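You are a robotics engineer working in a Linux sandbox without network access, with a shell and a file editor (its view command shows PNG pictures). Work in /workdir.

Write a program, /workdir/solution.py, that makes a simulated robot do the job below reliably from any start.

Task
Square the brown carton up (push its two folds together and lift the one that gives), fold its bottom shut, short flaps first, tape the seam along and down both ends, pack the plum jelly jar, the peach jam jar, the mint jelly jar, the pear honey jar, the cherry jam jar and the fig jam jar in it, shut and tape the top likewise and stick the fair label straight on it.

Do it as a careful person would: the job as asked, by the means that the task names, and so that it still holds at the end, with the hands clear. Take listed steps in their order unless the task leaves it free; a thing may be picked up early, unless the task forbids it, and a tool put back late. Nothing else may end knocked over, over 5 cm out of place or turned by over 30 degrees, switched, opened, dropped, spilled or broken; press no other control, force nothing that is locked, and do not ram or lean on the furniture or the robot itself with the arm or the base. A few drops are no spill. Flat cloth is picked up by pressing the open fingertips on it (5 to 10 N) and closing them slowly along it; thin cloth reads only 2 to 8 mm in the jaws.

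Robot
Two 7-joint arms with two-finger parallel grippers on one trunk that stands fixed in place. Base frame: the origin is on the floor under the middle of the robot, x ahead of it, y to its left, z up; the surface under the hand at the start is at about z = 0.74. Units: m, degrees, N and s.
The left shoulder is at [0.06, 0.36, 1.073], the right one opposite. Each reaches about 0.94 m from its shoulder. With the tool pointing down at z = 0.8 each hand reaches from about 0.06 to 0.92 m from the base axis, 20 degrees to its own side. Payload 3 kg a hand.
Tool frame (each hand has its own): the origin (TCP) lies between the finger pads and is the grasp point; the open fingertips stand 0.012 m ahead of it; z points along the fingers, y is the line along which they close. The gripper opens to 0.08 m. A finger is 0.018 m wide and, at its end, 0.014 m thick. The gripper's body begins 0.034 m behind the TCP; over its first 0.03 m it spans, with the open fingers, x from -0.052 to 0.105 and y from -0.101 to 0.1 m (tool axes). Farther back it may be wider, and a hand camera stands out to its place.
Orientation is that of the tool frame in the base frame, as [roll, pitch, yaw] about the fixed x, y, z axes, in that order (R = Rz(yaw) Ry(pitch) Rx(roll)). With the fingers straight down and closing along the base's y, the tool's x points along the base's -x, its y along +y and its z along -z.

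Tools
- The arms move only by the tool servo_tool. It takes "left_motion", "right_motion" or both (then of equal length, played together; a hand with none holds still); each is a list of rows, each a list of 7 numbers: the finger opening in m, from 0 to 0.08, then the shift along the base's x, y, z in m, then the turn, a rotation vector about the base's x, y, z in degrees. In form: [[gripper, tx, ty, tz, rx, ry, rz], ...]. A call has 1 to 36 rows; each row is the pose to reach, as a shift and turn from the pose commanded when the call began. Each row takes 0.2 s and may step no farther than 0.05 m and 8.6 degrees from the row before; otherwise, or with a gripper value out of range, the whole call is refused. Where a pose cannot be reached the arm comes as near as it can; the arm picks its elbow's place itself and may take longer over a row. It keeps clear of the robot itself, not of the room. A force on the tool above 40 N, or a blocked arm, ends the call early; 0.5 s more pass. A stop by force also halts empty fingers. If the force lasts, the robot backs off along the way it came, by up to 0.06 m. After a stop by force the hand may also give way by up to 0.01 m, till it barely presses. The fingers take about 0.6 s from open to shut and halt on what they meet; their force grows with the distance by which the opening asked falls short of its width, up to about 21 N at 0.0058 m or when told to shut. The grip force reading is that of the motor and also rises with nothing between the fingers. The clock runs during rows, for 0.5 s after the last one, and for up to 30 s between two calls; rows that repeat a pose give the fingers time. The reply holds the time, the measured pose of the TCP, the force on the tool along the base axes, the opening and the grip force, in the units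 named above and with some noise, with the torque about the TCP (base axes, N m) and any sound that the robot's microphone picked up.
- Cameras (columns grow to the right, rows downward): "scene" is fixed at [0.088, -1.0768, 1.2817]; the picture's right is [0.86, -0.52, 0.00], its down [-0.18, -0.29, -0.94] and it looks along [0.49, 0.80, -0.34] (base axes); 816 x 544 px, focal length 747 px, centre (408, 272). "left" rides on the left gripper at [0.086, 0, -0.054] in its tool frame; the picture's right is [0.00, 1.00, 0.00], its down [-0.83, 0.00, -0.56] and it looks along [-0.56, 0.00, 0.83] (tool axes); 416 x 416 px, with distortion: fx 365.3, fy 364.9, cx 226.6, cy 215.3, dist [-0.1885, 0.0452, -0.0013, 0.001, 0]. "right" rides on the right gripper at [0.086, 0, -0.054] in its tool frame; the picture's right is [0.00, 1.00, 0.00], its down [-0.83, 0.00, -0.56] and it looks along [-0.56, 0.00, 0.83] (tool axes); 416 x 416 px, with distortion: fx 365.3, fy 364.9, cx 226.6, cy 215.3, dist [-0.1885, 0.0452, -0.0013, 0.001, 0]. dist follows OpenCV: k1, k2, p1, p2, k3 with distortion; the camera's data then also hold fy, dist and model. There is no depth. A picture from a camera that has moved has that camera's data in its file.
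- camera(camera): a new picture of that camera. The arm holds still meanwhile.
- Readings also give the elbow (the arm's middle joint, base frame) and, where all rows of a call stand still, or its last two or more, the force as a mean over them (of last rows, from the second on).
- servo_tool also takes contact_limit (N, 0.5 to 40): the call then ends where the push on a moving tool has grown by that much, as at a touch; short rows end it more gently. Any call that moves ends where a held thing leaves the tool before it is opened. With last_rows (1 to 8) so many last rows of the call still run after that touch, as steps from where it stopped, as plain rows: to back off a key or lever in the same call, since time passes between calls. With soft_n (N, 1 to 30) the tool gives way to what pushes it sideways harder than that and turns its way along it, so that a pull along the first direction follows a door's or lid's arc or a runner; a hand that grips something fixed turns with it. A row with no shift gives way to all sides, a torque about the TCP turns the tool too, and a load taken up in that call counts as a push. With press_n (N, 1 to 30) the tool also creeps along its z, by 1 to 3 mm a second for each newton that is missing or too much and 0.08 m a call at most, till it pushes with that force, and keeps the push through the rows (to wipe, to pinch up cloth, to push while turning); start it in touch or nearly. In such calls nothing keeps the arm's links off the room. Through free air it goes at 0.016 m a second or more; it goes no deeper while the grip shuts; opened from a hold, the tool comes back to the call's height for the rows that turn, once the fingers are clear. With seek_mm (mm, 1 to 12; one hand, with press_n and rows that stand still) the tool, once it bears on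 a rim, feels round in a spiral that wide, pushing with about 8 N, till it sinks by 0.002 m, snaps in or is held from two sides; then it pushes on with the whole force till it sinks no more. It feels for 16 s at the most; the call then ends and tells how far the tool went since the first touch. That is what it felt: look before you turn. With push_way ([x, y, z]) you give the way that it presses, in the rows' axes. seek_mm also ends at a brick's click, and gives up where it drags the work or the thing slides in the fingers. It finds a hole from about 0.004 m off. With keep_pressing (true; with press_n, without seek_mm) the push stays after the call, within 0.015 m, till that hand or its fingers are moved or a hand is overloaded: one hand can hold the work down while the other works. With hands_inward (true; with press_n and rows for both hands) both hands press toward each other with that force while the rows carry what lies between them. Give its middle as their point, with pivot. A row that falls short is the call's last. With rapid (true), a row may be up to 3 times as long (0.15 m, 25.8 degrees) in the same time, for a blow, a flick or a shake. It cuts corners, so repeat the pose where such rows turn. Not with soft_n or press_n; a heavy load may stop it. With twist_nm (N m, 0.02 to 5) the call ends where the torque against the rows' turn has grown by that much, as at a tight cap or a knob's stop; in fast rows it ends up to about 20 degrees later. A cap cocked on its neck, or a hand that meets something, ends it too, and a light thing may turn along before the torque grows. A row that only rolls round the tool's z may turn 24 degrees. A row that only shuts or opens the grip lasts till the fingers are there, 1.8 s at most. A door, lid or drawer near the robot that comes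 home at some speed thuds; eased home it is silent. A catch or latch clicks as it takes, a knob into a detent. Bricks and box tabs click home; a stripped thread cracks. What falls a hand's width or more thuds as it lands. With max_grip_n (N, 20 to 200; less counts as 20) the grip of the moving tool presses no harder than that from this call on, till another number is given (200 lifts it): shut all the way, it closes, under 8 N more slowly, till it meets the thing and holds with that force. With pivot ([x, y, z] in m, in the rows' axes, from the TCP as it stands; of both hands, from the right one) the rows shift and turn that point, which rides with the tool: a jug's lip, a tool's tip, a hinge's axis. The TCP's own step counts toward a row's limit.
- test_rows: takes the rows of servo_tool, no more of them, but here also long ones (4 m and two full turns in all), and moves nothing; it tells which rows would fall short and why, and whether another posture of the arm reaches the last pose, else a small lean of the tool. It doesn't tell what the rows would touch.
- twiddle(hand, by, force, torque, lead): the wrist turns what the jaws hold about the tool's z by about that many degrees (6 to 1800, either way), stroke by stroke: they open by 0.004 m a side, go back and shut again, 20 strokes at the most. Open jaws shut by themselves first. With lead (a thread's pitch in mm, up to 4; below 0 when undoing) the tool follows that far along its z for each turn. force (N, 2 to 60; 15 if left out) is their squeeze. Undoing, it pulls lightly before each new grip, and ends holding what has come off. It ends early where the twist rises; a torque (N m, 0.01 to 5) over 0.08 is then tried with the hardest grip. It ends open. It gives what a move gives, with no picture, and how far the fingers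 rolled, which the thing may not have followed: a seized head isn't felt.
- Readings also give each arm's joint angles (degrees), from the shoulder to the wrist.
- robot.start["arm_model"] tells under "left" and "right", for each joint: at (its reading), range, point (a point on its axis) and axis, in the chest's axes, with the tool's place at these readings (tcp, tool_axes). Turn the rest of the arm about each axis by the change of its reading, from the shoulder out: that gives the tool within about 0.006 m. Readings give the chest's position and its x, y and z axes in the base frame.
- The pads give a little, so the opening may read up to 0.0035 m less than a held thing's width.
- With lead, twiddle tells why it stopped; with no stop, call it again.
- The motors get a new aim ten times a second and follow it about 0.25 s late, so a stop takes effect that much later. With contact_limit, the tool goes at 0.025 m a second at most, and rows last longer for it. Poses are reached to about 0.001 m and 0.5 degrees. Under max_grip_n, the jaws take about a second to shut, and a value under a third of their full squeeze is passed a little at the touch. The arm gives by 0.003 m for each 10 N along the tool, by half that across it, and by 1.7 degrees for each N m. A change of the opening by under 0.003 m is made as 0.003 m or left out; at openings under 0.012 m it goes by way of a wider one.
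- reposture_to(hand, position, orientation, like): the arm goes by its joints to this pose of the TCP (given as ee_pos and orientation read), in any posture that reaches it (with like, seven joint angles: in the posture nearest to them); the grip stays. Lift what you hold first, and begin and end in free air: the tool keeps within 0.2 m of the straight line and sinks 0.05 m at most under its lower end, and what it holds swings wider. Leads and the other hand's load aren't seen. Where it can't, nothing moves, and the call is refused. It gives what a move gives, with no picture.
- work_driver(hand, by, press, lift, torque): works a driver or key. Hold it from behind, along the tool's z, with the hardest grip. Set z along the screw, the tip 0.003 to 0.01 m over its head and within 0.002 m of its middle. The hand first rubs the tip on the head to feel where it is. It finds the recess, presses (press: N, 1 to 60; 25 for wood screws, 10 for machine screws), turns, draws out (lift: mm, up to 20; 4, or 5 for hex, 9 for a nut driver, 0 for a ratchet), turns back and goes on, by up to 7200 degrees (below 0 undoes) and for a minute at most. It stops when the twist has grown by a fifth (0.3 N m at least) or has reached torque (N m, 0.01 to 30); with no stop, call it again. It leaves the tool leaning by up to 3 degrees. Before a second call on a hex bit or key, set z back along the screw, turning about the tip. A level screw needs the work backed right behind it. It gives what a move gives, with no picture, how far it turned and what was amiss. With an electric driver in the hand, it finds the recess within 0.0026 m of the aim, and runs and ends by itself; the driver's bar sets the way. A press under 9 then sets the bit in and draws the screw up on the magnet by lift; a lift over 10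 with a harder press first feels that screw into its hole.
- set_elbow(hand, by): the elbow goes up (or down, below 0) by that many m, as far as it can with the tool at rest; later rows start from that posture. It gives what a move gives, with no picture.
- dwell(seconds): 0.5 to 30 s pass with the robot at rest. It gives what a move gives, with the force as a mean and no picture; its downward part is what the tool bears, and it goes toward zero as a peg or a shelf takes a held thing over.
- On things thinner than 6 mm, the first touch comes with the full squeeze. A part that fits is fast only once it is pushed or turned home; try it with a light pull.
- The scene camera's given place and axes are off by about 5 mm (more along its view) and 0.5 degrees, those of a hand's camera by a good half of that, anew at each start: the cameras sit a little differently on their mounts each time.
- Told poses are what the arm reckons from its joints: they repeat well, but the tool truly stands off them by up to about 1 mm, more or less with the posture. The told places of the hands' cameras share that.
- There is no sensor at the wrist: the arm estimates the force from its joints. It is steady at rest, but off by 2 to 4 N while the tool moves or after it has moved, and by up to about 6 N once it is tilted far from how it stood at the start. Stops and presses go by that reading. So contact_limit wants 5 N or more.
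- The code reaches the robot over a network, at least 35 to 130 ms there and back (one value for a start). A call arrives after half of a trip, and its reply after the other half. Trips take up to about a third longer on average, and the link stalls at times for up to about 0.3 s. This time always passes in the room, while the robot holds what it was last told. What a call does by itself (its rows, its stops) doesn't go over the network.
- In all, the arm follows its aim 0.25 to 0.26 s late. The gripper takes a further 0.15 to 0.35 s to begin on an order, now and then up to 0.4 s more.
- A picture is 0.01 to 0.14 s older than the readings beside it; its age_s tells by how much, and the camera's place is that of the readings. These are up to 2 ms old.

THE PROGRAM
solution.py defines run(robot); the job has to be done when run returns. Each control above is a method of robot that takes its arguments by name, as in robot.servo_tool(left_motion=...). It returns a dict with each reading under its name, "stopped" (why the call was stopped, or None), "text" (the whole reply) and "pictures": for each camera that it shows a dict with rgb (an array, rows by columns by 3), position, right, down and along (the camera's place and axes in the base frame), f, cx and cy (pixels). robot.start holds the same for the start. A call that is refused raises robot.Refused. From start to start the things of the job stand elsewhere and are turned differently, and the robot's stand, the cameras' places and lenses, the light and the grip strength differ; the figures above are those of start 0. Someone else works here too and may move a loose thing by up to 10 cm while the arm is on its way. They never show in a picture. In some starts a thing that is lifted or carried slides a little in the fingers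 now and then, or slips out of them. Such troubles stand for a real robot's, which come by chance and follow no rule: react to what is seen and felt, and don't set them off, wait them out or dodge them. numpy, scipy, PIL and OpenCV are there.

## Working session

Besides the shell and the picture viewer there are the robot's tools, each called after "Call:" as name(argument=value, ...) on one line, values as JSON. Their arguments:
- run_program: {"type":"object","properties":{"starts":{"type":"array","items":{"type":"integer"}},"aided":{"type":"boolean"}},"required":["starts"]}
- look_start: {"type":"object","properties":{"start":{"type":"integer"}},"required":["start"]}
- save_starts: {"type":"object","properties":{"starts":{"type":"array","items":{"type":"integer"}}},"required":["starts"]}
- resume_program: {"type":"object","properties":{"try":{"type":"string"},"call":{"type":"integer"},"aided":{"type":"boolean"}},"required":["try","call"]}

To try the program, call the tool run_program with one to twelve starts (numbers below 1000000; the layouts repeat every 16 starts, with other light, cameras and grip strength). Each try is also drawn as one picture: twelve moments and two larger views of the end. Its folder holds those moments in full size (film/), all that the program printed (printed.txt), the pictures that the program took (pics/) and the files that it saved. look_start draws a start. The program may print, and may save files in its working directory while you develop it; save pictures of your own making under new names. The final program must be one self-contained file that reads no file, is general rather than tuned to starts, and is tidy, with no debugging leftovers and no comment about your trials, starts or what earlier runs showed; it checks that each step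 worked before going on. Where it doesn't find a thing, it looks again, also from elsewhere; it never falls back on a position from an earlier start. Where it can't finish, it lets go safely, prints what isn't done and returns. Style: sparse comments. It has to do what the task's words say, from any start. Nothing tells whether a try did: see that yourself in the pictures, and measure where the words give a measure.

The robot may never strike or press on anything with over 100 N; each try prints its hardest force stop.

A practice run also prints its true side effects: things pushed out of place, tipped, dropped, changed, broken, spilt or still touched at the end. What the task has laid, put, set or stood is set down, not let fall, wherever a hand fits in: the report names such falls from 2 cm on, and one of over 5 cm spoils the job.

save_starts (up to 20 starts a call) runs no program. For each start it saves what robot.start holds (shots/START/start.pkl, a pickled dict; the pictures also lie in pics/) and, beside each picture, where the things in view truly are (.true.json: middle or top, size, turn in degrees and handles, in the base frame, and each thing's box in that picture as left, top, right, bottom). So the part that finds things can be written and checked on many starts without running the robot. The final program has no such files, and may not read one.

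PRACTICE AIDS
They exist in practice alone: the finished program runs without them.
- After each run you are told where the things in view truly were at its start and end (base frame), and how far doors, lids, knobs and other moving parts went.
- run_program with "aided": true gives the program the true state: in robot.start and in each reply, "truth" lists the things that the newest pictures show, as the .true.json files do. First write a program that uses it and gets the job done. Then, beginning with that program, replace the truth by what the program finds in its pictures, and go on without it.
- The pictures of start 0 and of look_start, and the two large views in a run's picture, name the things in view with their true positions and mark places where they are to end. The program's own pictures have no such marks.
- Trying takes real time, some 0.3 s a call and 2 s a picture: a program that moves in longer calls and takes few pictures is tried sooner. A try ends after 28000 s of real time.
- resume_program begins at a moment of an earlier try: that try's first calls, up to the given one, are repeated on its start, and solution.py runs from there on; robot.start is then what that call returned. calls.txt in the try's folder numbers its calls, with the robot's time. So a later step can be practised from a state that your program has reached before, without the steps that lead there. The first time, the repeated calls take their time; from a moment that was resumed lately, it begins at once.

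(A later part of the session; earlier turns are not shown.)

```bash
cd /workdir; cat dev/build.py; cat src/a_geo.py src/d_arms.py
```

```text
"""build.py final | build.py FIRST LAST [TRIES] [run folder to resume from]"""
import sys, glob, base64, pickle, os
src=''.join(open(f).read() for f in sorted(glob.glob('/workdir/src/[a-z]_*.py')))
if sys.argv[1]!='final':
    first,last=int(sys.argv[1]),int(sys.argv[2]); tries=int(sys.argv[3]) if len(sys.argv)>3 else 2; res=''
    if len(sys.argv)>4:
        raw=open(f'/workdir/runs/{sys.argv[4]}/state{first:02d}.pkl','rb').read(); res=base64.b64encode(raw).decode(); print('resume',sys.argv[4],'call',pickle.loads(raw)['calls'])
    src+=open('/workdir/dev/dbg.py').read()+f'FIRST, LAST, TRIES, RESUME = {first}, {last}, {tries}, {res!r}\n'
    if os.path.exists('/workdir/dev/hooks.py'): src+=open('/workdir/dev/hooks.py').read()
open('/workdir/solution.py','w').write(src); compile(src,'solution.py','exec'); print('built',len(src.split('\n')),'lines')
"""Erects, packs, tapes and labels the carton."""
import math
from itertools import permutations, product

import cv2
import numpy as np
from scipy.optimize import least_squares
from scipy.spatial.transform import Rotation

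X, Y, Z = np.eye(3)
HANDS = ("left", "right")
SIDE = {"left": 1, "right": -1}
TABLE = 0.74
BOARD = 0.0035
LONG, SHORT, HIGH, FLAP = 0.21, 0.145, 0.091, 0.074
HALF_L, HALF_N = LONG / 2 + BOARD, SHORT / 2 + BOARD
LID = TABLE + 0.065
LABEL_Z = TABLE + 0.075


class Failed(Exception):
    pass


def vec(*a):
    return np.array(a, float)


def unit(v):
    return np.asarray(v, float) / np.linalg.norm(v)


def sind(a):
    return math.sin(math.radians(a))


def cosd(a):
    return math.cos(math.radians(a))


def turn(axis, deg):
    return Rotation.from_rotvec(unit(axis) * math.radians(deg)).as_matrix()


def heading(deg):
    return vec(cosd(deg), sind(deg), 0)


def angle_between(A, B):
    return math.degrees(Rotation.from_matrix(A @ B.T).magnitude())


def apart(p, q):
    return math.hypot(p[0] - q[0], p[1] - q[1])


def same_place(p, q, distance, deg):
    """p and q begin with x, y and yaw."""
    return apart(p, q) < distance and abs(p[2] - q[2]) < deg


def tool(z, x):
    """Tool axes with the fingers along z and the camera on the side of x."""
    z = unit(z)
    x = unit(x - z * (z @ x))
    return np.column_stack([x, np.cross(z, x), z])


DOWN = tool(-Z, -X)


# ---------------------------------------------------------------- moving
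# A pose is (position, axes, opening); an item that is None or left out stays as it is.


def raised(pose, by):
    return (pose[0] + by * Z, *pose[1:])


def sweep(start, end, by=7.0):
    return np.linspace(start, end, math.ceil(abs(end - start) / by) + 1)[1:]


def lean(out, deg):
    """Fingers down, with the wrist leaning to the side where the camera is."""
    return tool(-Z * cosd(deg) - out * sind(deg), out)


def touch(point, R, normal, opening, side=None):
    """Pose whose fingertips, or only the one on the given side, lie against a face at the point."""
    y = 0.0 if side is None else np.sign(R[:, 1] @ side) * (opening / 2 + 0.007)
    wide = opening / 2 + 0.014 if side is None else 0.007
    stand_off = 0.009 * abs(R[:, 0] @ normal) + wide * abs(R[:, 1] @ normal)
    return point + stand_off * normal - R @ vec(0, y, 0.012), R, opening


def looking_at(point, yaw, distance):
    """Fingers down, with the camera looking at the point from the direction yaw."""
    R = tool(-Z, heading(yaw))
    return point + R @ (distance * vec(0.562, 0, -0.827) - vec(0.086, 0, -0.054)), R


class Arms:
    def __init__(self, robot):
        self.robot, self.state, self.heard = robot, robot.start, ""
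        self.aim = {h: self.pose(h) for h in HANDS}
        self.grip = {h: float(np.clip(self.opening(h), 0, 0.08)) for h in HANDS}
        self.gain = dict.fromkeys(HANDS)
        self.mount = {h: np.zeros(6) for h in HANDS}

    def pose(self, h):
        axes = Rotation.from_euler("xyz", self.state[h + "_orientation"], degrees=True).as_matrix()
        return np.array(self.state[h + "_ee_pos"], float), axes

    def force(self, h):
        return np.array(self.state[h + "_ft_force"], float)

    def opening(self, h):
        return self.state[h + "_opening"]

    def trace(self, ways, step, deg):
        """Small steps through the poses, in time with each other for both hands."""
        paths = {h: [(*self.aim[h], self.grip[h])] for h in ways}
        for k in range(max(map(len, ways.values()))):
            legs = {}
            for h, way in ways.items():
                start, asked = paths[h][-1], (*way[min(k, len(way) - 1)], None, None, None)
                legs[h] = start, [old if new is None else new for old, new in zip(start, asked)]
            count = math.ceil(max(max(np.linalg.norm(b[0] - a[0]) / step, angle_between(b[1], a[1]) / deg, 1)
                                  for a, b in legs.values()))
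            for h, (a, b) in legs.items():
                spin = Rotation.from_matrix(b[1] @ a[1].T).as_rotvec()
                paths[h] += [(a[0] + (b[0] - a[0]) * t, Rotation.from_rotvec(spin * t).as_matrix() @ a[1], b[2])
                             for t in np.linspace(0, 1, count + 1)[1:]]
        return {h: path[1:] for h, path in paths.items()}

    def rows(self, paths):
        return {h + "_motion": [[float(g), *map(float, p - self.aim[h][0]),
                                 *map(float, Rotation.from_matrix(R @ self.aim[h][1].T).as_rotvec(degrees=True))]
                                for p, R, g in path] for h, path in paths.items()}

    def move(self, ways, step=0.045, deg=8.0, **options):
        paths, self.heard = self.trace(ways, step, deg), ""
        for first in range(0, max(map(len, paths.values())), 36):
            part = {h: path[first:first + 36] for h, path in paths.items()}
            self.state = self.robot.servo_tool(**self.rows(part), **options)
            lines = self.state["text"].split("\n")
            self.heard += "".join(line for line in lines if "heard" in line)
            trouble = self.state["stopped"] or next((line for line in lines if "out of reach" in line), None)
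            for h, path in part.items():
                self.aim[h], self.grip[h] = self.pose(h) if trouble else path[-1][:2], path[-1][2]
            if trouble:
                raise Failed(trouble)

    def lower(self, h, pose, limit):
        """Goes slowly to the pose, or until the load is set down; returns how far above the pose it ends."""
        try:
            self.go(h, pose, step=0.004, contact_limit=limit)
        except Failed as stop:
            if "as much as was asked" not in str(stop):
                raise
        return self.aim[h][0][2] - pose[0][2]

    def go(self, h, *way, **options):
        self.move({h: way}, **options)

    def both(self, way, **options):
        self.move({h: way(h) for h in HANDS}, **options)

    def shut(self, h):
        self.go(h, (None, None, 0.0))
        return self.opening(h)

    def wait(self, seconds):
        self.state = self.robot.dwell(seconds=seconds)

    def reposture(self, h, pose, like):
        angles = Rotation.from_matrix(pose[1]).as_euler("xyz", degrees=True)
        self.state = self.robot.reposture_to(hand=h, position=pose[0].tolist(), orientation=angles.tolist(),
                                             like=[float(q) for q in like])
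        self.aim[h] = self.pose(h)
        if np.linalg.norm(self.aim[h][0] - pose[0]) > 0.02:
            raise Failed("the arm didn't reach its new posture")

    def look(self, h):
        view = View(self.robot.camera(camera=h)["pictures"][h], self.gain[h], self.mount[h])
        self.gain[h] = view.gain
        return view
```

```bash
cd /workdir; cat src/f_job.py | sed -n 1,380p
```

```text
# ---------------------------------------------------------------- the job

# Where the carton is worked on (x, y, yaw), chosen so that both arms reach all round it.
FLAT_PLACE = vec(0.70, -0.05, -90)
WORK_PLACE = vec(0.68, -0.10, -8)
LANDING_PLACE = vec(0.68, -0.18, -8)
SHOULDER = {"left": vec(0.06, 0.36), "right": vec(0.06, -0.36)}
ASIDE = {"left": vec(0.58, 0.32, 1.1), "right": vec(0.58, -0.45, 1.1)}
PARKING = {"left": ((0.76, 0.68, 0.60), (0.52, 0.555)), "right": ((0.745, 0.67, 0.595), (-0.72, -0.755))}
WRIST_MIDDLE = {"left": -45, "right": 45}
# Openings for a jar that lies on its side.
ACROSS, BY_ENDS = 0.067, 0.08
EDGE = {"left": (0.16, 0.52), "right": (-0.36, -0.6)}
# Hand, l, n and the hand's yaw for which its fingers fit between the jars.
SLOTS = (("left", 0, -0.038, 90), ("left", 0, 0.038, 90), ("left", -0.056, -0.028, 132),
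         ("right", -0.056, 0.028, 228), ("right", 0.056, 0.028, 132), ("right", 0.056, -0.028, 228))
NEUTRAL = {"left": (5, 10, 5, 105, 0, 60, -20), "right": (0, 5, 5, 110, 0, 60, -20)}
FLAP_POSTURE = (67, 31, -25, 121, -125, 51, 74)
SQUEEZE_POSTURE = {"left": (2, 60, 15, 78, 70, 78, -135), "right": (-25, 40, 28, 119, 92, 60, -158)}
LABEL_POSTURE = (-52, 64, 56, 110, -115, 32, -25)
LYING_SPREAD, STANDING_SPREAD = (0.015, 0.015, 5, 12), (0.015, 0.015, 5, 3, 8, 8, 8, 8)


def need(condition, trouble):
    if not condition:
        raise Failed(trouble)


class Job(Arms):
    def __init__(self, robot):
        super().__init__(robot)
        self.held, self.tried = {}, []
        self.lying = self.standing = self.gun = self.gun_home = self.label = self.spots = self.views = None
        self.peeled = self.nipped = False

    def attempt(self, action, *arguments, **options):
        try:
            action(*arguments, **options)
        except (Failed, self.robot.Refused):
            pass

    def holds(self, h):
        return h in self.held and self.opening(h) > 0.001 and not self.grip[h]

    def let_go(self):
        """Puts down what the hands hold and takes them up and away."""
        for h in ("right", "left"):
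            self.wait(0.5)
            for _ in range(3):
                if self.holds(h):
                    self.attempt(self.go, h, raised(self.aim[h], 0.1), step=0.03)
                    self.attempt(self.put_down, h, *self.held[h])
            if self.holds(h):
                self.attempt(self.lower, h, raised(self.aim[h], -0.3), 10)
            self.held.pop(h, None)
            p, R = self.aim[h]
            opening = 0.0 if h == "left" and self.nipped else max(self.grip[h], min(self.opening(h) + 0.015, 0.08))
            self.attempt(self.go, h, (p, R, opening), (p - 0.05 * R[:, 2],))
            self.attempt(self.go, h, raised(self.aim[h], np.clip(1.08 - self.aim[h][0][2], 0, 0.25)))
        for h in HANDS:
            self.attempt(self.reposture, h, (ASIDE[h], DOWN), NEUTRAL[h])

    def put_down(self, h, pose, height, opening, slow=0.033):
        self.go(h, raised(pose, height), raised(pose, slow), step=0.04)
        self.set_down(h, pose, min(height, 0.15), opening, 10)

    def set_down(self, h, pose, height, opening, limit):
        need(self.lower(h, pose, limit) < 0.03, "something is in the way")
        self.go(h, (None, None, opening))
        self.held.pop(h)
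        self.go(h, raised(self.aim[h], 0.025), step=0.0125)
        self.go(h, raised(pose, height))

    # ------------------------------------------------------------ looking

    def scan(self, h):
        """Views of the hand's side of the table from more and more places."""
        for x, y, z in ((0.6, 0.3, 1.16), (0.6, 0.5, 1.16), (0.6, 0.12, 1.16),
                        (0.7, 0.35, 1.1), (0.62, 0.6, 1.1), (0.52, 0.4, 1.1)):
            self.go(h, (vec(x, SIDE[h] * y - 0.05, z), DOWN, 0.08))
            yield self.look(h)

    def search(self, h, finder, name):
        for view in self.scan(h):
            found = finder(view)
            if found is not None:
                return found
        raise Failed(f"the {name} isn't in sight")

    def survey_jars(self, count):
        """Lids of the jars that stand on the table, from left to right."""
        lids, seen = [], []
        for views in zip(*map(self.scan, HANDS)):
            seen += views
            for lid in [lid for view in views for lid in find_lids(view)]:
                inside = self.standing is not None and apart(lid, self.standing) < 0.11
                if not inside and apart(lid, self.label) > 0.05 and all(apart(lid, other) > 0.03 for other in lids):
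                    lids.append(lid)
            if len(lids) >= count:
                return sorted(lids, key=lambda lid: -lid[1])
        self.stand_jar(seen, self.fixtures() + [drum(lid, 0.026, 0) for lid in lids])
        raise Failed("a jar had fallen over")

    def see_fallen(self, h, jar, near):
        for yaw in sorted((180, 130, 230), key=lambda a: abs(cosd(a - jar[2]))):
            p, R = looking_at(vec(*jar[:2], TABLE + 0.026), yaw, 0.3)
            self.go(h, (p - 1.3 * max(apart(p, SHOULDER[h]) - 0.77, 0) * X, R, 0.08))
            seen = find_fallen_jar(self.look(h), near)
            if seen is not None:
                return seen
        raise Failed("the fallen jar isn't in sight")

    def overlook(self, point):
        """Both cameras look at the point from the robot's side, and again from elsewhere if asked."""
        for yaw, distance in ((125, 0.48), (100, 0.55), (145, 0.58)):
            self.both(lambda h: [(*looking_at(point, SIDE[h] * yaw, distance), 0.08)])
            yield [self.look(h) for h in HANDS]

    def see_sleeve(self, *corners):
        middle = vec(0.7, -0.1, TABLE + 0.04) if self.lying is None else Sleeve(self.lying).at(0, -0.05, 0.05)
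        for views in self.overlook(middle):
            if corners:
                guesses = [np.r_[self.lying[:3], corner] for corner in corners]
                found = find_carton(views, lying_shape, guesses, LYING_SPREAD)
            else:
                found = find_flat_carton(views)
            if found is not None:
                self.lying = found
                return Sleeve(found)
        raise Failed("the carton isn't in sight")

    def see_box(self, upright, *flaps):
        """flaps: pairs of angles that the short and the long upper flaps may have."""
        guesses = [np.r_[self.standing[:3], 90, short, short, long, long] for short, long in flaps]
        for views in self.overlook(vec(*self.standing[:2], rim_height(upright) - 0.025)):
            found = find_carton(views, lambda p: standing_shape(p, upright), guesses, STANDING_SPREAD)
            if found is not None:
                self.standing, self.views = found, views
                return Box(found, upright)
        raise Failed("the carton isn't in sight")

    # ------------------------------------------------------------ jars

    def best_grip(self, h, middle, grips, tilts, near):
        """Yaw, tilt and opening of the grip that is best in reach, clear of the things near and not yet tried in vain."""
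        x, y = SHOULDER[h] - middle[:2]
        reach, inward, rated = math.hypot(x, y), math.degrees(math.atan2(y, x)) % 360, []
        for yaw, opening in grips:
            yaw = nearest_turn(yaw, inward + WRIST_MIDDLE[h], 360)
            facing, twist = cosd(yaw - inward), abs(yaw - inward - WRIST_MIDDLE[h])
            tilt = np.clip(360 * max(reach - 0.78, 0) * facing / max(facing ** 2, 0.01), *tilts)
            short = max(reach - 0.79 - 0.15 * sind(tilt) * facing, 0) + 0.001 * max(twist - 160, 0)
            failures = sum(same_place((*middle[:2], yaw), grip, 0.02, 20) for grip in self.tried)
            depth = hindrance((middle, lean(heading(yaw), tilt), opening), near)
            rated.append((depth + 2.5 * short + 0.015 * failures + 1e-5 * abs(yaw - inward), yaw, tilt, opening))
        self.tried.append((*middle[:2], min(rated)[1]))
        return min(rated)[1:]

    def take_jar(self, h, lid, R, offset):
        back = 0.06 * R[:, 2] * (1, 1, 0)
        self.go(h, (lid + 0.13 * Z - back, R, 0.074), (lid + (0.06 + np.linalg.norm(back)) * Z - back,))
        seen = lid_centre(self.look(h), lid)
        need(seen is not None and apart(seen, lid) < 0.013, "a jar isn't where it was")
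        self.go(h, (seen + offset * (1, 1, 0) + 0.022 * Z,), step=0.025)
        need(self.lower(h, (seen + offset,), 12) < 0.013, "something is in the way")
        width = self.shut(h)
        self.held[h], self.tried = ((seen + offset, R), 0.12, 0.074), []
        need(0.046 < width < 0.056, "the fingers missed a jar")
        return width

    def take_fallen(self, h, hold, opening):
        self.go(h, (*raised(hold, 0.14), opening), raised(hold, 0.065))
        need(self.lower(h, hold, 12) < 0.013, "something is in the way")
        self.held[h], self.tried = (hold, 0.12, opening), []
        need(abs(opening - self.shut(h) - 0.016) < 0.006, "the fingers missed the fallen jar")

    def stand_jar(self, views, near):
        """Lays a fallen jar near the table's edge with its lid to the robot, and tips it up by the lid."""
        jar = next((jar for jar in (find_fallen_jar(view, near) for view in views) if jar is not None), None)
        need(jar is not None, "not all jars are in sight")
        h = "left" if jar[1] > -0.1 else "right"
        site = max((vec(0.63, y, TABLE + 0.035) for y in np.linspace(*EDGE[h], 13)), key=lambda p: min(
            0.06, *(room(p + s * Y, near) for s in (-0.07, 0, 0.07))) - 0.01 * apart(p, jar))
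        carton = [] if self.standing is None else standing_shape(self.standing, True)
        for _ in range(4):
            jar = self.see_fallen(h, jar, near)
            if same_place(jar, (*site[:2], 180), 0.015, 15):
                break
            middle, grips = vec(*jar[:2], site[2]), [(jar[2] + 90 * k, (ACROSS, BY_ENDS)[k % 2]) for k in range(4)]
            yaw, tilt, opening = self.best_grip(h, middle, grips, (-45, 33), near + carton)
            goal = np.clip(nearest_turn(yaw + 180 - jar[2], 180 + WRIST_MIDDLE[h], 360), 90, 270)
            self.go(h, (None, lean(heading(90 + yaw / 2), 0)))
            self.take_fallen(h, (middle, lean(heading(yaw), tilt)), opening)
            self.go(h, *[(middle + t * (site - middle) + 0.11 * Z, lean(heading(yaw + t * (goal - yaw)), tilt))
                         for t in np.linspace(0, 1, 4)])
            self.put_down(h, (site, lean(heading(goal), tilt * (opening == ACROSS))), 0.1, opening - 0.002)
            jar = vec(*site[:2], jar[2] + goal - yaw)
        else:
            raise Failed("the fallen jar doesn't stay where it is laid")
        out = heading(jar[2])
        self.take_fallen(h, (vec(*jar[:2], TABLE + 0.027) + 0.02 * out, lean(out, 33)), ACROSS)
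        self.go(h, raised(self.aim[h], 0.06))
        self.put_down(h, (vec(0.605, site[1], TABLE + 0.053), lean(out, -52)), 0.04, 0.07)
        self.go(h, raised(self.aim[h], 0.05), (self.aim[h][0] + 0.15 * Z, DOWN))

    def park_jars(self):
        """Makes room round the carton."""
        if self.spots is None:
            self.label = self.search("left", find_label, "label")
            self.gun = self.search("right", find_gun, "tape gun")
            rows = {h: [[vec(x, y, LID) for x in xs] for y in ys] for h, (xs, ys) in PARKING.items()}
            self.spots = {h: max(rows[h], key=lambda row: min(0.07, *(room(p, self.fixtures()) for p in row))) for h in HANDS}
        lids = self.survey_jars(6)
        self.park("left", lids[:3])
        self.park("right", lids[3:])

    def fixtures(self):
        head = vec(*self.gun[:2], TABLE) + turn(Z, self.gun[2]) @ vec(0.195, -0.022, 0)
        return feeder_shape(self.label) + gun_shape(self.gun) + [drum(head, 0.03, 0.052)]

    def park(self, h, lids):
        """Moves the jars that are off the hand's parking spots on to free ones; returns where all of them stand."""
        lids = sorted(lids, key=lambda lid: lid[0])
        for k, lid in enumerate(lids):
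            if all(apart(lid, spot) > 0.015 for spot in self.spots[h]):
                others = [drum(other, 0.026, 0) for other in lids if other is not lid]
                reach, grips = apart(lid, SHOULDER[h]), [(yaw, 0.074) for yaw in range(90, 271, 15)]
                need(reach < 0.925, "a jar stands out of reach")
                yaw, tilt, _ = self.best_grip(h, lid - 0.007 * Z, grips, (0, 42), self.fixtures() + others)
                # The farthest jars are taken by the fingertips.
                offset = vec(-np.clip(reach - 0.894, 0, 0.021), 0, -0.007)
                self.take_jar(h, lid, lean(heading(yaw), tilt), turn(Z, yaw - 180) @ offset)
                lids[k] = max(self.spots[h], key=lambda spot: min(room(spot, others), 0.04))
                self.go(h, raised(self.aim[h], 0.1))
                self.put_down(h, (lids[k] + offset + 0.0005 * Z, lean(-X, tilt)), 0.1, 0.074)
        return lids

    def calibrate(self):
        """Finds how the hand cameras sit by looking at the parked jars from several sides."""
        sightings = {h: [] for h in HANDS}
        for yaw, distance in ((180, 0.22), (110, 0.24), (120, 0.45), (180, 0.45), (230, 0.42), (235, 0.24)):
            self.both(lambda h: [(*looking_at(self.spots[h][1], SIDE[h] * yaw, distance), 0.08)])
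            for h in HANDS:
                view = self.look(h)
                seen = [lid_centre(view, spot) for spot in self.spots[h]]
                sightings[h] += [(view, k, view.project(lid)) for k, lid in enumerate(seen) if lid is not None]
        self.both(lambda h: [raised(self.aim[h], 0.1), (ASIDE[h], DOWN)])
        for h in HANDS:
            self.reposture(h, self.aim[h], NEUTRAL[h])
            need(len(sightings[h]) >= 10, "the parked jars aren't in sight")
            self.mount[h], misfit = camera_mount(sightings[h], self.spots[h])
            need(misfit < 5, "the views of the parked jars don't agree")

    def empty_slots(self):
        box = self.see_box(True, (-60, -65))
        self.both(lambda h: [(ASIDE[h], DOWN)])
        return box, [slot for slot in SLOTS if all(lid_centre(view, box.lid(*slot[1:3])) is None for view in self.views)]

    def pack(self):
        box, slots = self.empty_slots()
        for lid, (h, l, n, yaw) in zip(self.name_jars(slots), slots):
            other = HANDS[h == "left"]
            if apart(self.aim[other][0], box.origin) < 0.33:
                self.go(other, (ASIDE[other], DOWN))
            width = self.take_jar(h, lid, DOWN, -0.003 * Z)
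            self.go(h, raised(self.aim[h], 0.15))
            place = box.lid(l, n) - 0.003 * Z, tool(-Z, heading(box.yaw + yaw))
            self.put_down(h, place, 0.15, width + 0.007, slow=0.075)
        need(not self.empty_slots()[1], "not all jars stand in the carton")

    def name_jars(self, slots):
        """Lids of the jars that are still to pack in the order of the list, each hand's by their colours."""
        lids, ordered = self.survey_jars(len(slots)), []
        for h, jams in zip(HANDS, (JAMS[:3], JAMS[3:])):
            own = self.park(h, lids[len(ordered):][:sum(slot[0] == h for slot in slots)])
            if len(own) > 1:
                self.go(h, looking_at(np.mean(own, 0) - 0.03 * Z, SIDE[h] * 120, 0.3))
                view = self.look(h)
                colours = np.array([jam_colour(view, lid) for lid in own])
                order = min(permutations(range(len(own))), key=lambda o: np.sum((colours[list(o)] - jams[-len(own):]) ** 2))
                own = [own[k] for k in order]
            ordered += own
        return ordered

    # ------------------------------------------------------------ squaring up

    def slide_flat(self):
        """Both hands press on the flat carton and slide it to where they reach its folds."""
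        for press in (0.003, 0.003, 0.004, 0.005, 0.005):
            sleeve = self.see_sleeve()
            if same_place(self.lying, FLAT_PLACE, 0.012, 4):
                return sleeve
            way = [Sleeve(p) for p in np.linspace(self.lying, np.r_[FLAT_PLACE, 2], 7)]
            self.both(lambda h: [sleeve.on_flat(h, -0.15), sleeve.on_flat(h, -0.02)])
            self.both(lambda h: [sleeve.on_flat(h, -0.004)], step=0.008)
            self.both(lambda h: [sleeve.on_flat(h, press)], step=0.0015)
            self.both(lambda h: [place.on_flat(h, press) for place in way[1:]], step=0.008, deg=3)
            self.both(lambda h: [way[-1].on_flat(h, -0.1)])
            self.lying = np.r_[FLAT_PLACE, 2]
        raise Failed("the flat carton doesn't slide")

    def open_folds(self, sleeve):
        def folds(gap, up=0.0):
            return {"left": [raised(sleeve.left_fold(gap), up)], "right": [raised(sleeve.right_fold(gap), up)]}

        self.move(folds(0.01, 0.1))
        self.move(folds(0.006, 0.012), step=0.025)
        self.move(folds(0.005), step=0.002)
        self.move(folds(-0.005), step=0.003)
        lifts = ((3, 6), (6, 6), (12, 6), (20, 10), (30, 20), (40, 28), (50, 36), (60, 44))
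        self.move({"left": [sleeve.left_fold(-0.0075, tilt) for _, tilt in lifts],
                   "right": [sleeve.right_fold(-0.0075, corner) for corner, _ in lifts]}, step=0.005, deg=4)
        self.wait(2)
        self.go("right", *[sleeve.right_fold(0.0004 * (60 - a) - 0.0075, a) for a in (50, 40, 30, 20)], step=0.015)
        clear = sleeve.right_fold(0.025, 20)
        self.move({"left": [raised(sleeve.left_fold(0.008, 44), 0.01), raised(sleeve.left_fold(0.03, 20), 0.2)],
                   "right": [clear, raised(clear, 0.15)]})

    def overbend(self, sleeve, seconds):
        """Bends the corners well past square, since the card springs back."""
        waiting = sleeve.at(-0.17, 0.12, 0.22), turn(Y, -20) @ DOWN, 0.07
        beside = sleeve.right_wall(sleeve.corner - 3, 0.012)
        self.move({"left": [waiting], "right": [raised(beside, 0.2)]})
        self.move({"left": [sleeve.lower_flap(0.04, 0.03), sleeve.lower_flap(0, 0.005)], "right": [beside]}, step=0.035)
        self.go("left", sleeve.lower_flap(0, -0.006), step=0.004)
        self.go("right", *map(sleeve.right_wall, sweep(sleeve.corner, 135.5, 5)))
        self.wait(seconds)
        self.go("right", *map(sleeve.right_wall, sweep(135.5, 63, 5)), raised(sleeve.right_wall(63, 0.01), 0.12))
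        self.go("left", sleeve.lower_flap(0, 0.01), sleeve.lower_flap(0.06, 0.04), step=0.02)
        self.go("left", waiting)

    def square(self):
        if self.lying is None or self.see_sleeve(2, 25, 90, 50, 70).corner < 12:
            self.open_folds(self.slide_flat())
            need(self.see_sleeve(25, 2, 40).corner >= 12, "the folds didn't give")
        for seconds in (12, 18, 25):
            if self.lying[3] > 87:
                return
            self.overbend(Sleeve(self.lying), seconds)
            self.see_sleeve(90, 70)
        need(self.lying[3] > 84, "the carton springs back from square")

    def has_stood_up(self):
        """After a mishap the tube may lie or stand."""
        views = next(self.overlook(vec(*WORK_PLACE[:2], TABLE + 0.09)))
        lying = find_carton(views, lying_shape, [self.lying], LYING_SPREAD)
        standing = find_carton(views, standing_shape, [np.r_[WORK_PLACE, 90, 0, 0, 0, 0]], STANDING_SPREAD)
        if standing is None or (lying is not None and overlap(views, lying_shape(lying)) > overlap(views, standing_shape(standing))):
            return False
        self.standing = standing
        return True

    def stand_up(self):
        """Stands the tube on its top flaps, so that the bottom can be shut from above."""
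        if self.standing is not None and self.has_stood_up():
            return
        sleeve = self.see_sleeve(90)
        hold, goal = sleeve.upper_flap(), Box(WORK_PLACE, False).pinch()
        ready = hold[0] - 0.1 * hold[1][:, 2], hold[1]
        self.move({"left": [(vec(0.48, 0.18, 1.1), turn(Y, -30) @ DOWN, 0.06)],
                   "right": [looking_at(sleeve.at(0, -0.02, 0.06), -100, 0.55)]})
        self.reposture("left", raised(ready, 0.18), FLAP_POSTURE)
        self.go("left", ready, step=0.03)
        seen = find_carton([self.look("right")], lying_shape, [self.lying], LYING_SPREAD)
        need(seen is None or same_place(seen, self.lying, 0.008, 3), "the carton isn't where it was")
        self.move({"left": [hold], "right": [(ASIDE["right"], DOWN)]}, step=0.03)
        self.carry_by_flap([raised(hold[:2], 0.125), raised(goal, 0.06)], goal)
        self.reposture("left", looking_at(goal[0] - 0.08 * Z, 125, 0.48), NEUTRAL["left"])
        need(self.has_stood_up(), "the carton doesn't stand")

    def carry_by_flap(self, way, goal):
        need(0.001 < self.shut("left") < 0.007, "the fingers missed the flap")
        self.held["left"], self.standing = (goal, 0.06, 0.05), WORK_PLACE
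        self.go("left", *way, raised(goal, 0.015), step=0.018, deg=5)
        self.set_down("left", goal, 0.09, 0.05, 7)

    def settle(self, upright, *flaps):
        """Lifts the carton to the work place by a flap that still stands up, if it is off it."""
```

```bash
cd /workdir; cat src/f_job.py | sed -n 380,720p
```

```text
        """Lifts the carton to the work place by a flap that still stands up, if it is off it."""
        for _ in range(4):
            box = self.see_box(upright, *flaps)
            if same_place(self.standing, WORK_PLACE, 0.009, 3) or abs(self.standing[6]) > 12:
                return box
            hold, goal = box.pinch(0.05), Box(WORK_PLACE, upright).pinch()
            self.move({"left": [raised(hold, 0.08)], "right": [(ASIDE["right"], DOWN)]})
            self.go("left", hold, step=0.025)
            self.carry_by_flap([raised(hold[:2], 0.015)], goal)
        raise Failed("the carton doesn't stay at the work place")

    # ------------------------------------------------------------ flaps

    def fold_short(self):
        box = self.settle(False, (0, 0), (90, 0))
        self.both(lambda h: [raised(box.push_short(h, 0, 0.01), 0.04)])
        self.both(lambda h: [box.push_short(h, 0, 0.01)] + [box.push_short(h, a) for a in sweep(0, 120)], step=0.015)
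        self.both(lambda h: [(vec(*self.aim[h][0][:2], box.origin[2] - 0.038),)], step=0.004)
        self.wait(9)
        # The pads would drag the carton up by a flap that hangs down, so they first give way along its arc.
        self.both(lambda h: [(self.aim[h][0] + 0.015 * SIDE[h] * box.l + 0.01 * Z,)], step=0.004)
        self.both(lambda h: [raised(self.aim[h], 0.105)], step=0.02)
        self.see_box(False, (90, 0), (0, 0))
        need(min(self.standing[4:6]) > 65, "the short flaps have sprung back")

    def fold_long(self):
        box = self.settle(False, (90, 0), (90, 50))
        self.both(lambda h: [raised(box.push_long(h, 0, 0.01), 0.07), box.push_long(h, 0, 0.01)])
        self.both(lambda h: [box.push_long(h, a) for a in sweep(0, 84)], step=0.015, contact_limit=16)
        self.both(lambda h: [box.push_long(h, 92)], step=0.004)
        self.wait(7)
        self.both(lambda h: [box.push_long(h, a) for a in sweep(92, 45)] + [raised(box.push_long(h, 45, 0.01), 0.1)])
        self.see_box(False, (90, 50), (90, 0))
        need(min(self.standing[6:]) > 28, "the long flaps have sprung back")

    def bottom_is_up(self):
        box = self.see_box(False, (90, 90))
        seam = np.vstack([view.along(box.at(-0.09, 0, 0), box.at(0.09, 0, 0)) for view in self.views])
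        return (is_tape(seam) & (seam[:, 0] > 0.75)).mean() > 0.5

    def turn_over(self):
        """Both hands squeeze the long walls and roll the carton end over end."""
        if not self.bottom_is_up():
            return
        box, goal = Box(self.standing, False), Box(LANDING_PLACE, True)
        low, high = 0.1, 0.17
        end = HIGH + FLAP + BOARD / 2 - low
        for h in HANDS:
            self.go(h, (box.at(-0.03, 0.2 * SIDE[h], 0.2),))
            self.reposture(h, box.squeeze(h, 0, 0.34, 0.08), SQUEEZE_POSTURE[h])
        self.both(lambda h: [box.squeeze(h, 0, low + 0.01, 0.04), box.squeeze(h, 0, low, 0.008)], step=0.03)
        self.both(lambda h: [box.squeeze(h, 0, low, -0.004)], step=0.003)
        self.both(lambda h: [box.squeeze(h, 0, high, -0.004)], step=0.015)
        self.both(lambda h: [box.squeeze(h, roll, high, -0.004) for roll in sweep(0, 180, 6)])
        self.both(lambda h: [goal.squeeze(h, 180, z, -0.004) for z in (0.15, end + 0.012)], step=0.015, deg=3)
        self.both(lambda h: [goal.squeeze(h, 180, end + 0.001, -0.004), goal.squeeze(h, 180, end + 0.003, 0.007)], step=0.004)
        self.both(lambda h: [goal.squeeze(h, 180, end + 0.05, 0.015), goal.squeeze(h, 180, 0.32, 0.08)], step=0.035)
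        self.standing = LANDING_PLACE
        for h in HANDS:
            self.reposture(h, looking_at(goal.origin, SIDE[h] * 125, 0.48), NEUTRAL[h])
        need(not self.bottom_is_up(), "the carton hasn't turned over")

    def spread_flaps(self):
        """Bends the top flaps outward, out of the hands' way."""
        box = self.settle(True, (0, 0), (0, -65), (-60, -65))
        for pose, angle in ((box.spread_long, -118), (box.spread_short, -110)):
            self.both(lambda h: [raised(pose(h, 0, 0.008), 0.07)])
            self.both(lambda h: [pose(h, 0, 0.008)] + [pose(h, a) for a in sweep(0, angle)], step=0.018)
            self.wait(6)
            self.both(lambda h: [pose(h, a) for a in sweep(angle, -55, 10)] + [raised(pose(h, -55), 0.12)])
        self.see_box(True, (-60, -65), (0, -65), (0, 0))
        need(max(self.standing[4:]) < -40, "the top flaps don't stay open")

    def shut_top(self):
        """The left hand keeps both short flaps down until the first long flap lies over them."""
        box = self.see_box(True, (-60, -65), (55, -65), (80, 38))
        if min(self.standing[6:]) > 28:
            return
        start = min(*self.standing[4:6], 0) - 2
        self.both(lambda h: [raised(box.pull_short(h, start, 0.012), 0.12)])
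        self.both(lambda h: [box.pull_short(h, start, 0.012)], step=0.02)
        self.both(lambda h: [box.pull_short(h, a) for a in sweep(start, 40)], step=0.015)
        self.move({"left": [box.pull_short("left", max(a - 28, 40)) for a in sweep(40, 126)],
                   "right": [box.pull_short("right", min(a, 97)) for a in sweep(40, 126)]}, step=0.015)
        for h, angle, reached in (("right", self.standing[7] - 2, 65), ("left", self.standing[6] - 2, -24)):
            p, out, beside = self.aim[h][0], SIDE[h] * box.n, box.push_long(h, angle, 0.014)
            self.go(h, (p + 0.03 * Z + 0.012 * out,), (p + 0.09 * Z + 0.08 * out,), raised(beside, 0.08), beside)
            self.go(h, *[box.push_long(h, a) for a in sweep(angle, reached)], step=0.015)
        self.go("right", *[box.push_long("right", a) for a in sweep(65, 91)], step=0.015)
        self.go("left", *[box.push_long("left", a) for a in sweep(-24, 90)], step=0.015)
        self.wait(7)
        self.both(lambda h: [box.push_long(h, a) for a in sweep(90, 34, 14)] + [raised(box.push_long(h, 34, 0.02), 0.08)])
        self.see_box(True, (80, 38), (55, 0), (55, -65))
        need(min(self.standing[6:]) > 28, "the top flaps have sprung back")

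    # ------------------------------------------------------------ tape

    def turn_gun_over(self):
        """Lifts it by the handle's end until it hangs, and lays it down on its other side."""
        ahead, way, site = heading(self.gun[2]), heading(-40), vec(0.56, -0.4, TABLE + 0.04)
        hold = vec(*self.gun[:2], TABLE + 0.022) - 0.063 * ahead, lean(-ahead, 0)
        self.go("right", (*raised(hold, 0.2), 0.05), raised(hold, 0.04))
        need(self.lower("right", hold, 12) < 0.008, "something is in the way")
        need(0.019 < self.shut("right") < 0.025, "the fingers missed the gun's handle")
        arc = [(site + 0.31 * (1 - cosd(a)) * way + 0.25 * sind(a) * Z, lean(way, -15 - a / 3)) for a in sweep(90, 0)]
        self.go("right", (hold[0] + 0.15 * Z + 0.03 * ahead,), (hold[0] + 0.31 * Z + 0.1 * ahead,), step=0.025)
        self.go("right", (vec(0.7, -0.5, TABLE + 0.32), lean(-X, 0)), (None, lean(way, 0)), raised(arc[0], 0.03), step=0.03)
        self.go("right", *arc, step=0.02)
        self.lower("right", raised(arc[-1], -0.012), 10)
        self.go("right", (None, None, 0.05))
        self.go("right", raised(arc[-1], 0.15), (ASIDE["right"], DOWN))
        self.gun = self.search("right", find_gun, "tape gun")

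    def hover_over_gun(self):
        for _ in range(5):
            above = gun_hold(self.gun)[0]
            self.go("right", (above + 0.25 * Z, turn(Z, self.gun[2]) @ DOWN, 0.04), (above + 0.17 * Z,))
            expected, seen = self.gun, find_gun(self.look("right"))
            self.gun = self.search("right", find_gun, "tape gun") if seen is None else seen
            if self.gun[4] < 0:
                self.turn_gun_over()
            elif seen is not None and same_place(seen, expected, 0.004, 2):
                return
        raise Failed("the tape gun isn't seen clearly")

    def take_gun(self):
        self.hover_over_gun()
        hold = gun_hold(self.gun)
        self.go("right", raised(hold, 0.04))
        self.go("right", hold, step=0.005, contact_limit=15)
        need(0.019 < self.shut("right") < 0.025, "the fingers missed the gun's handle")
        if self.gun_home is None:
            self.gun_home = self.gun
        self.gun = self.gun_home
        self.held["right"] = (raised(gun_hold(self.gun), 0.001), 0.15, 0.038)
        self.go("right", raised(hold, 0.15), step=0.03)

    def put_gun_back(self):
        if not self.holds("right"):
            self.take_gun()
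        self.put_down("right", *self.held["right"])
        self.gun_home = None

    def press_until(self, sound, pose, depths, box, limit):
        """Presses the gun on an end wall, step by step, until the sound comes or the push has grown to the limit."""
        before = self.force("right")
        for depth in depths:
            self.go("right", pose(depth), step=0.005)
            if sound in self.heard or abs((self.force("right") - before) @ box.l) > limit:
                return depth
        return None

    def is_taped(self, box):
        """Looks along the seam from both ends."""
        for h, way, yaw in (("left", -1, 160), ("right", 1, -30)):
            before = self.aim[h]
            self.go(h, looking_at(box.at(way * HALF_L, 0, -0.01), box.yaw + yaw, 0.185))
            view = self.look(h)
            self.go(h, before)
            seam = [view.along(box.at(0, n, 0), box.at(way * 0.104, n, 0)) for n in (-0.012, 0.012)]
            wall = view.along(box.at(way * HALF_L, 0, -0.002), box.at(way * HALF_L, 0, -0.038))
            if min(is_tape(line).mean() for line in seam + [wall]) < 0.9:
                return False
        return True

    def tape(self, upright):
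        for strip in range(3):
            box = self.see_box(upright, (90, 90), (90, 55), (80, 38))
            if (strip or min(self.standing[6:]) > 65) and self.is_taped(box):
                break
            need(strip < 2, "the tape doesn't cover the seam and both ends")
            self.lay_tape(box)
        if self.gun_home is not None:
            self.put_gun_back()

    def lay_tape(self, box):
        end, top, first, low = HALF_L + ROLLER, BOARD / 2 + ROLLER, -0.034, -0.04
        self.move({"left": [raised(box.clamp(30), 0.08)], "right": [(ASIDE["right"], DOWN)]})
        self.go("left", box.clamp(30, -0.008), step=0.025)
        for angle in (45, 60, 75):
            self.go("left", box.clamp(angle), step=0.005)
        self.go("left", box.clamp(90), box.clamp(90, 0.006), step=0.004)
        self.take_gun()

        self.go("right", box.roller(end + 0.02, 0.09, 14), step=0.04, deg=7)
        self.go("right", box.roller(end + 0.01, 0, 14), box.roller(end + 0.007, first, 14), step=0.02)
        depth = self.press_until("rip", lambda d: box.roller(end - d, first, 14), np.arange(0.002, 0.024, 0.003), box, 8)
        need(depth is not None, "the tape doesn't take on the far end")
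        self.go("right", *[box.roller(end - depth - 0.003, z, swing) for z, swing in ((first, 14), (low, 14), (-0.006, 16))],
                step=0.005)
        self.go("right", box.roller(end - 0.002, -0.004, 14), box.roller(end - 0.002, top + 0.006, 14),
                box.roller(0.096, top + 0.006, 5), step=0.005, deg=4)
        hanging = self.force("right")[2]
        self.go("right", box.roller(0.096, top - 0.003, 5), step=0.003)
        top += np.clip((self.force("right")[2] - hanging - 13) / 2500, -0.006, 0.006)
        self.go("right", box.roller(0.05, top - 0.003, 0), step=0.008)
        need(self.opening("right") < 0.0245, "the gun has turned in the fingers")

        self.go("left", raised(self.aim["left"], 0.03), box.steady(0.03), box.steady(0.004))
        self.go("left", box.steady(-0.007), step=0.004)
        self.go("right", *[box.roller(l, top - 0.003, swing) for l, swing in ((0, 0), (-0.05, 5), (-0.09, 15), (-0.105, 20))],
                step=0.008, deg=3)
        self.go("right", box.roller(-0.106, top + 0.005, 22), box.roller(-end - 0.008, top + 0.002, 45),
                box.roller(-end - 0.008, -0.008, 76), step=0.008, deg=5)
        self.go("left", box.steady(-0.007, 8), deg=5)
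        depth = self.press_until("rip", lambda d: box.roller(d - end, -0.008, 76), np.arange(-0.002, 0.017, 0.003), box, 4.5)
        need(depth is not None, "the tape doesn't take on the near end")
        self.go("right", box.roller(depth + 0.003 - end, low, 76), step=0.004)
        self.go("right", box.roller(depth - 0.003 - end, low, 60), box.roller(depth - 0.003 - end, low, 40), deg=4)
        if "snap" not in self.heard:
            self.press_until("snap", lambda d: box.roller(depth + d - end, low, 38), np.arange(-0.001, 0.014, 0.002), box, 9)
        self.go("right", box.roller(-end - 0.03, low, 40), step=0.01)
        p, R = box.roller(-end - 0.03, 0, 34)
        self.go("right", (p - 0.13 * box.n, R), (vec(0.52, -0.4, box.origin[2] + 0.24),), step=0.03)
        self.go("left", box.steady(0.03, 8), box.steady(0.16, 8))
        self.put_gun_back()

    # ------------------------------------------------------------ label

    def peel_label(self):
        self.both(lambda h: [looking_at(vec(*self.label[:2], LABEL_Z), 180, 0.26) if h == "left" else (ASIDE[h], DOWN)])
        seen = find_label(self.look("left"))
        if seen is None and self.peeled:
            return
        self.label = self.search("left", find_label, "label") if seen is None else seen
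        ahead, self.peeled = heading(self.label[2]), True

        def at(along, up, pitch, opening=None):
            return nip(vec(*self.label[:2], LABEL_Z + up) + along * ahead, ahead, pitch, opening)

        self.go("left", (at(-0.1, 0.24, 40)[0], None, 0.03))
        self.reposture("left", at(-0.04, 0.17, 40), LABEL_POSTURE)
        self.go("left", at(-0.08, 0.07, 40), step=0.03)
        self.go("left", at(-0.063, 0.019, 40), at(-0.032, -0.003, 40), at(-0.032, 0.012, 40), step=0.012)
        self.shut("left")
        self.nipped = True
        self.go("left", at(-0.033, 0.018, 42), at(-0.03, 0.03, 45), at(-0.018, 0.058, 45), step=0.005)
        self.go("left", at(-0.023, 0.1, 45), step=0.01)
        self.go("left", at(-0.04, 0.14, 45))

    def held_label(self, box):
        """How the label sits in the left hand, as the right camera sees it over the carton."""
        hover = nip(box.at(-0.009, LABEL_N, 0.087), box.l, 40, 0.0)
        if angle_between(self.aim["left"][1], hover[1]) > 60:
            self.reposture("left", raised(hover, 0.15), LABEL_POSTURE)
        self.go("left", raised(hover, 0.035), hover, step=0.03, deg=6)
        for yaw in (-70, -50):
            self.go("right", (*looking_at(box.at(0.02, LABEL_N, 0.055), box.yaw + yaw, 0.25), 0.08))
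            seat = best_fit([self.look("right")], lambda p: held_label_shape(p, self.pose("left")),
                            [(0, 0, 0, 8), (0.012, 0, 15, 8), (0.012, 0, -15, 8)], (0.01, 0.008, 10, 3), 0.55, paperness)
            if seat is not None:
                return seat
        return None

    def lay_label(self, box, seat):
        """Lays it far end first; the right hand holds it down while the left finger comes off the glue."""
        def at(along, up, opening=None):
            p, R, _ = nip(box.at(along, LABEL_N, BOARD / 2 + up), box.l, 40)
            straight = R @ turn(Y, -seat[2])
            return p - 0.002 * R[:, 2] - straight @ vec(seat[1], 0, max(seat[0], -0.004)), straight, opening

        self.go("left", at(-0.009, 0.08), at(-0.009, 0.07))
        self.go("left", at(-0.015, 0.055), at(-0.022, 0.042), at(-0.028, 0.029), at(-0.031, 0.019), step=0.005)
        self.go("right", box.pin_label(0.1), box.pin_label(0.02))
        self.go("right", box.pin_label(-0.0035), step=0.004)
        self.nipped = False
        self.go("left", at(-0.031, 0.022, 0.008), (), ())
        self.go("left", at(-0.047, 0.027), at(-0.066, 0.034), step=0.004)
        self.move({"left": [at(-0.09, 0.1), at(-0.09, 0.2)], "right": [box.pin_label(0.06), (ASIDE["right"], DOWN)]})
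        self.reposture("left", (ASIDE["left"], DOWN), NEUTRAL["left"])

    def laid_label(self, box):
        for yaw, distance in ((180, 0.28), (230, 0.34)):
            self.go("right", (*looking_at(box.at(0, LABEL_N, 0), box.yaw + yaw, distance), 0.08))
            label = find_label(self.look("right"), box.origin[2] + BOARD / 2)
            if label is not None and apart(label, box.origin) < 0.1:
                return label
        return None

    def stick_label(self):
        box, label = Box(self.standing, True), None
        if not self.nipped:
            box = self.see_box(True, (90, 90))
            self.both(lambda h: [(ASIDE[h], DOWN)])
            label = self.laid_label(box) if self.peeled else None
            if label is None:
                self.peel_label()
        if label is None:
            seat = self.held_label(box)
            self.nipped = seat is not None
            need(self.nipped, "the label isn't in the fingers")
            self.lay_label(box, seat)
            label = self.laid_label(box)
            need(label is not None, "the label isn't on the carton")
        self.press_label(label, box.origin[2] + BOARD / 2)
        need(abs(label[2] - box.yaw) < 4, "the label is askew")

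    def press_label(self, label, top):
        for opening in (0.044, 0.016):
            presses = [(vec(*label[:2], top + 0.012) + along * heading(label[2]), turn(Z, label[2]) @ DOWN, opening)
                       for along in (0.0375, 0.0125, -0.0125, -0.0375)]
            self.go("right", raised(presses[0], 0.02), (), ())
            self.go("right", *[raised(press, z) for press in presses for z in (0.008, -0.0035, -0.0035, -0.0035, 0.008)], step=0.007)
        self.go("right", raised(self.aim["right"], 0.1), (ASIDE["right"], DOWN, 0.08))


# What is done, how, and how often it may be tried.
STEPS = (("making room round the carton", Job.park_jars, 12),
         ("checking the hand cameras", Job.calibrate, 3),
         ("squaring the carton", Job.square, 4),
         ("standing it bottom up", Job.stand_up, 5),
         ("folding the short bottom flaps", Job.fold_short, 4),
         ("folding the long bottom flaps", Job.fold_long, 3),
         ("taping the bottom", lambda job: job.tape(False), 5),
         ("turning the carton over", Job.turn_over, 3),
         ("opening the top", Job.spread_flaps, 4),
         ("packing the jars", Job.pack, 12),
         ("shutting the top", Job.shut_top, 3),
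         ("taping the top", lambda job: job.tape(True), 5),
         ("sticking the label on", Job.stick_label, 4))


def run(robot):
    job = Job(robot)
    for number, (name, step, tries) in enumerate(STEPS):
        for _ in range(tries):
            try:
                step(job)
                break
            except (Failed, robot.Refused) as trouble:
                print(f"Trouble in {name}: {trouble}")
                job.let_go()
        else:
            print("Not done: " + ", ".join(entry[0] for entry in STEPS[number:]))
            return
```

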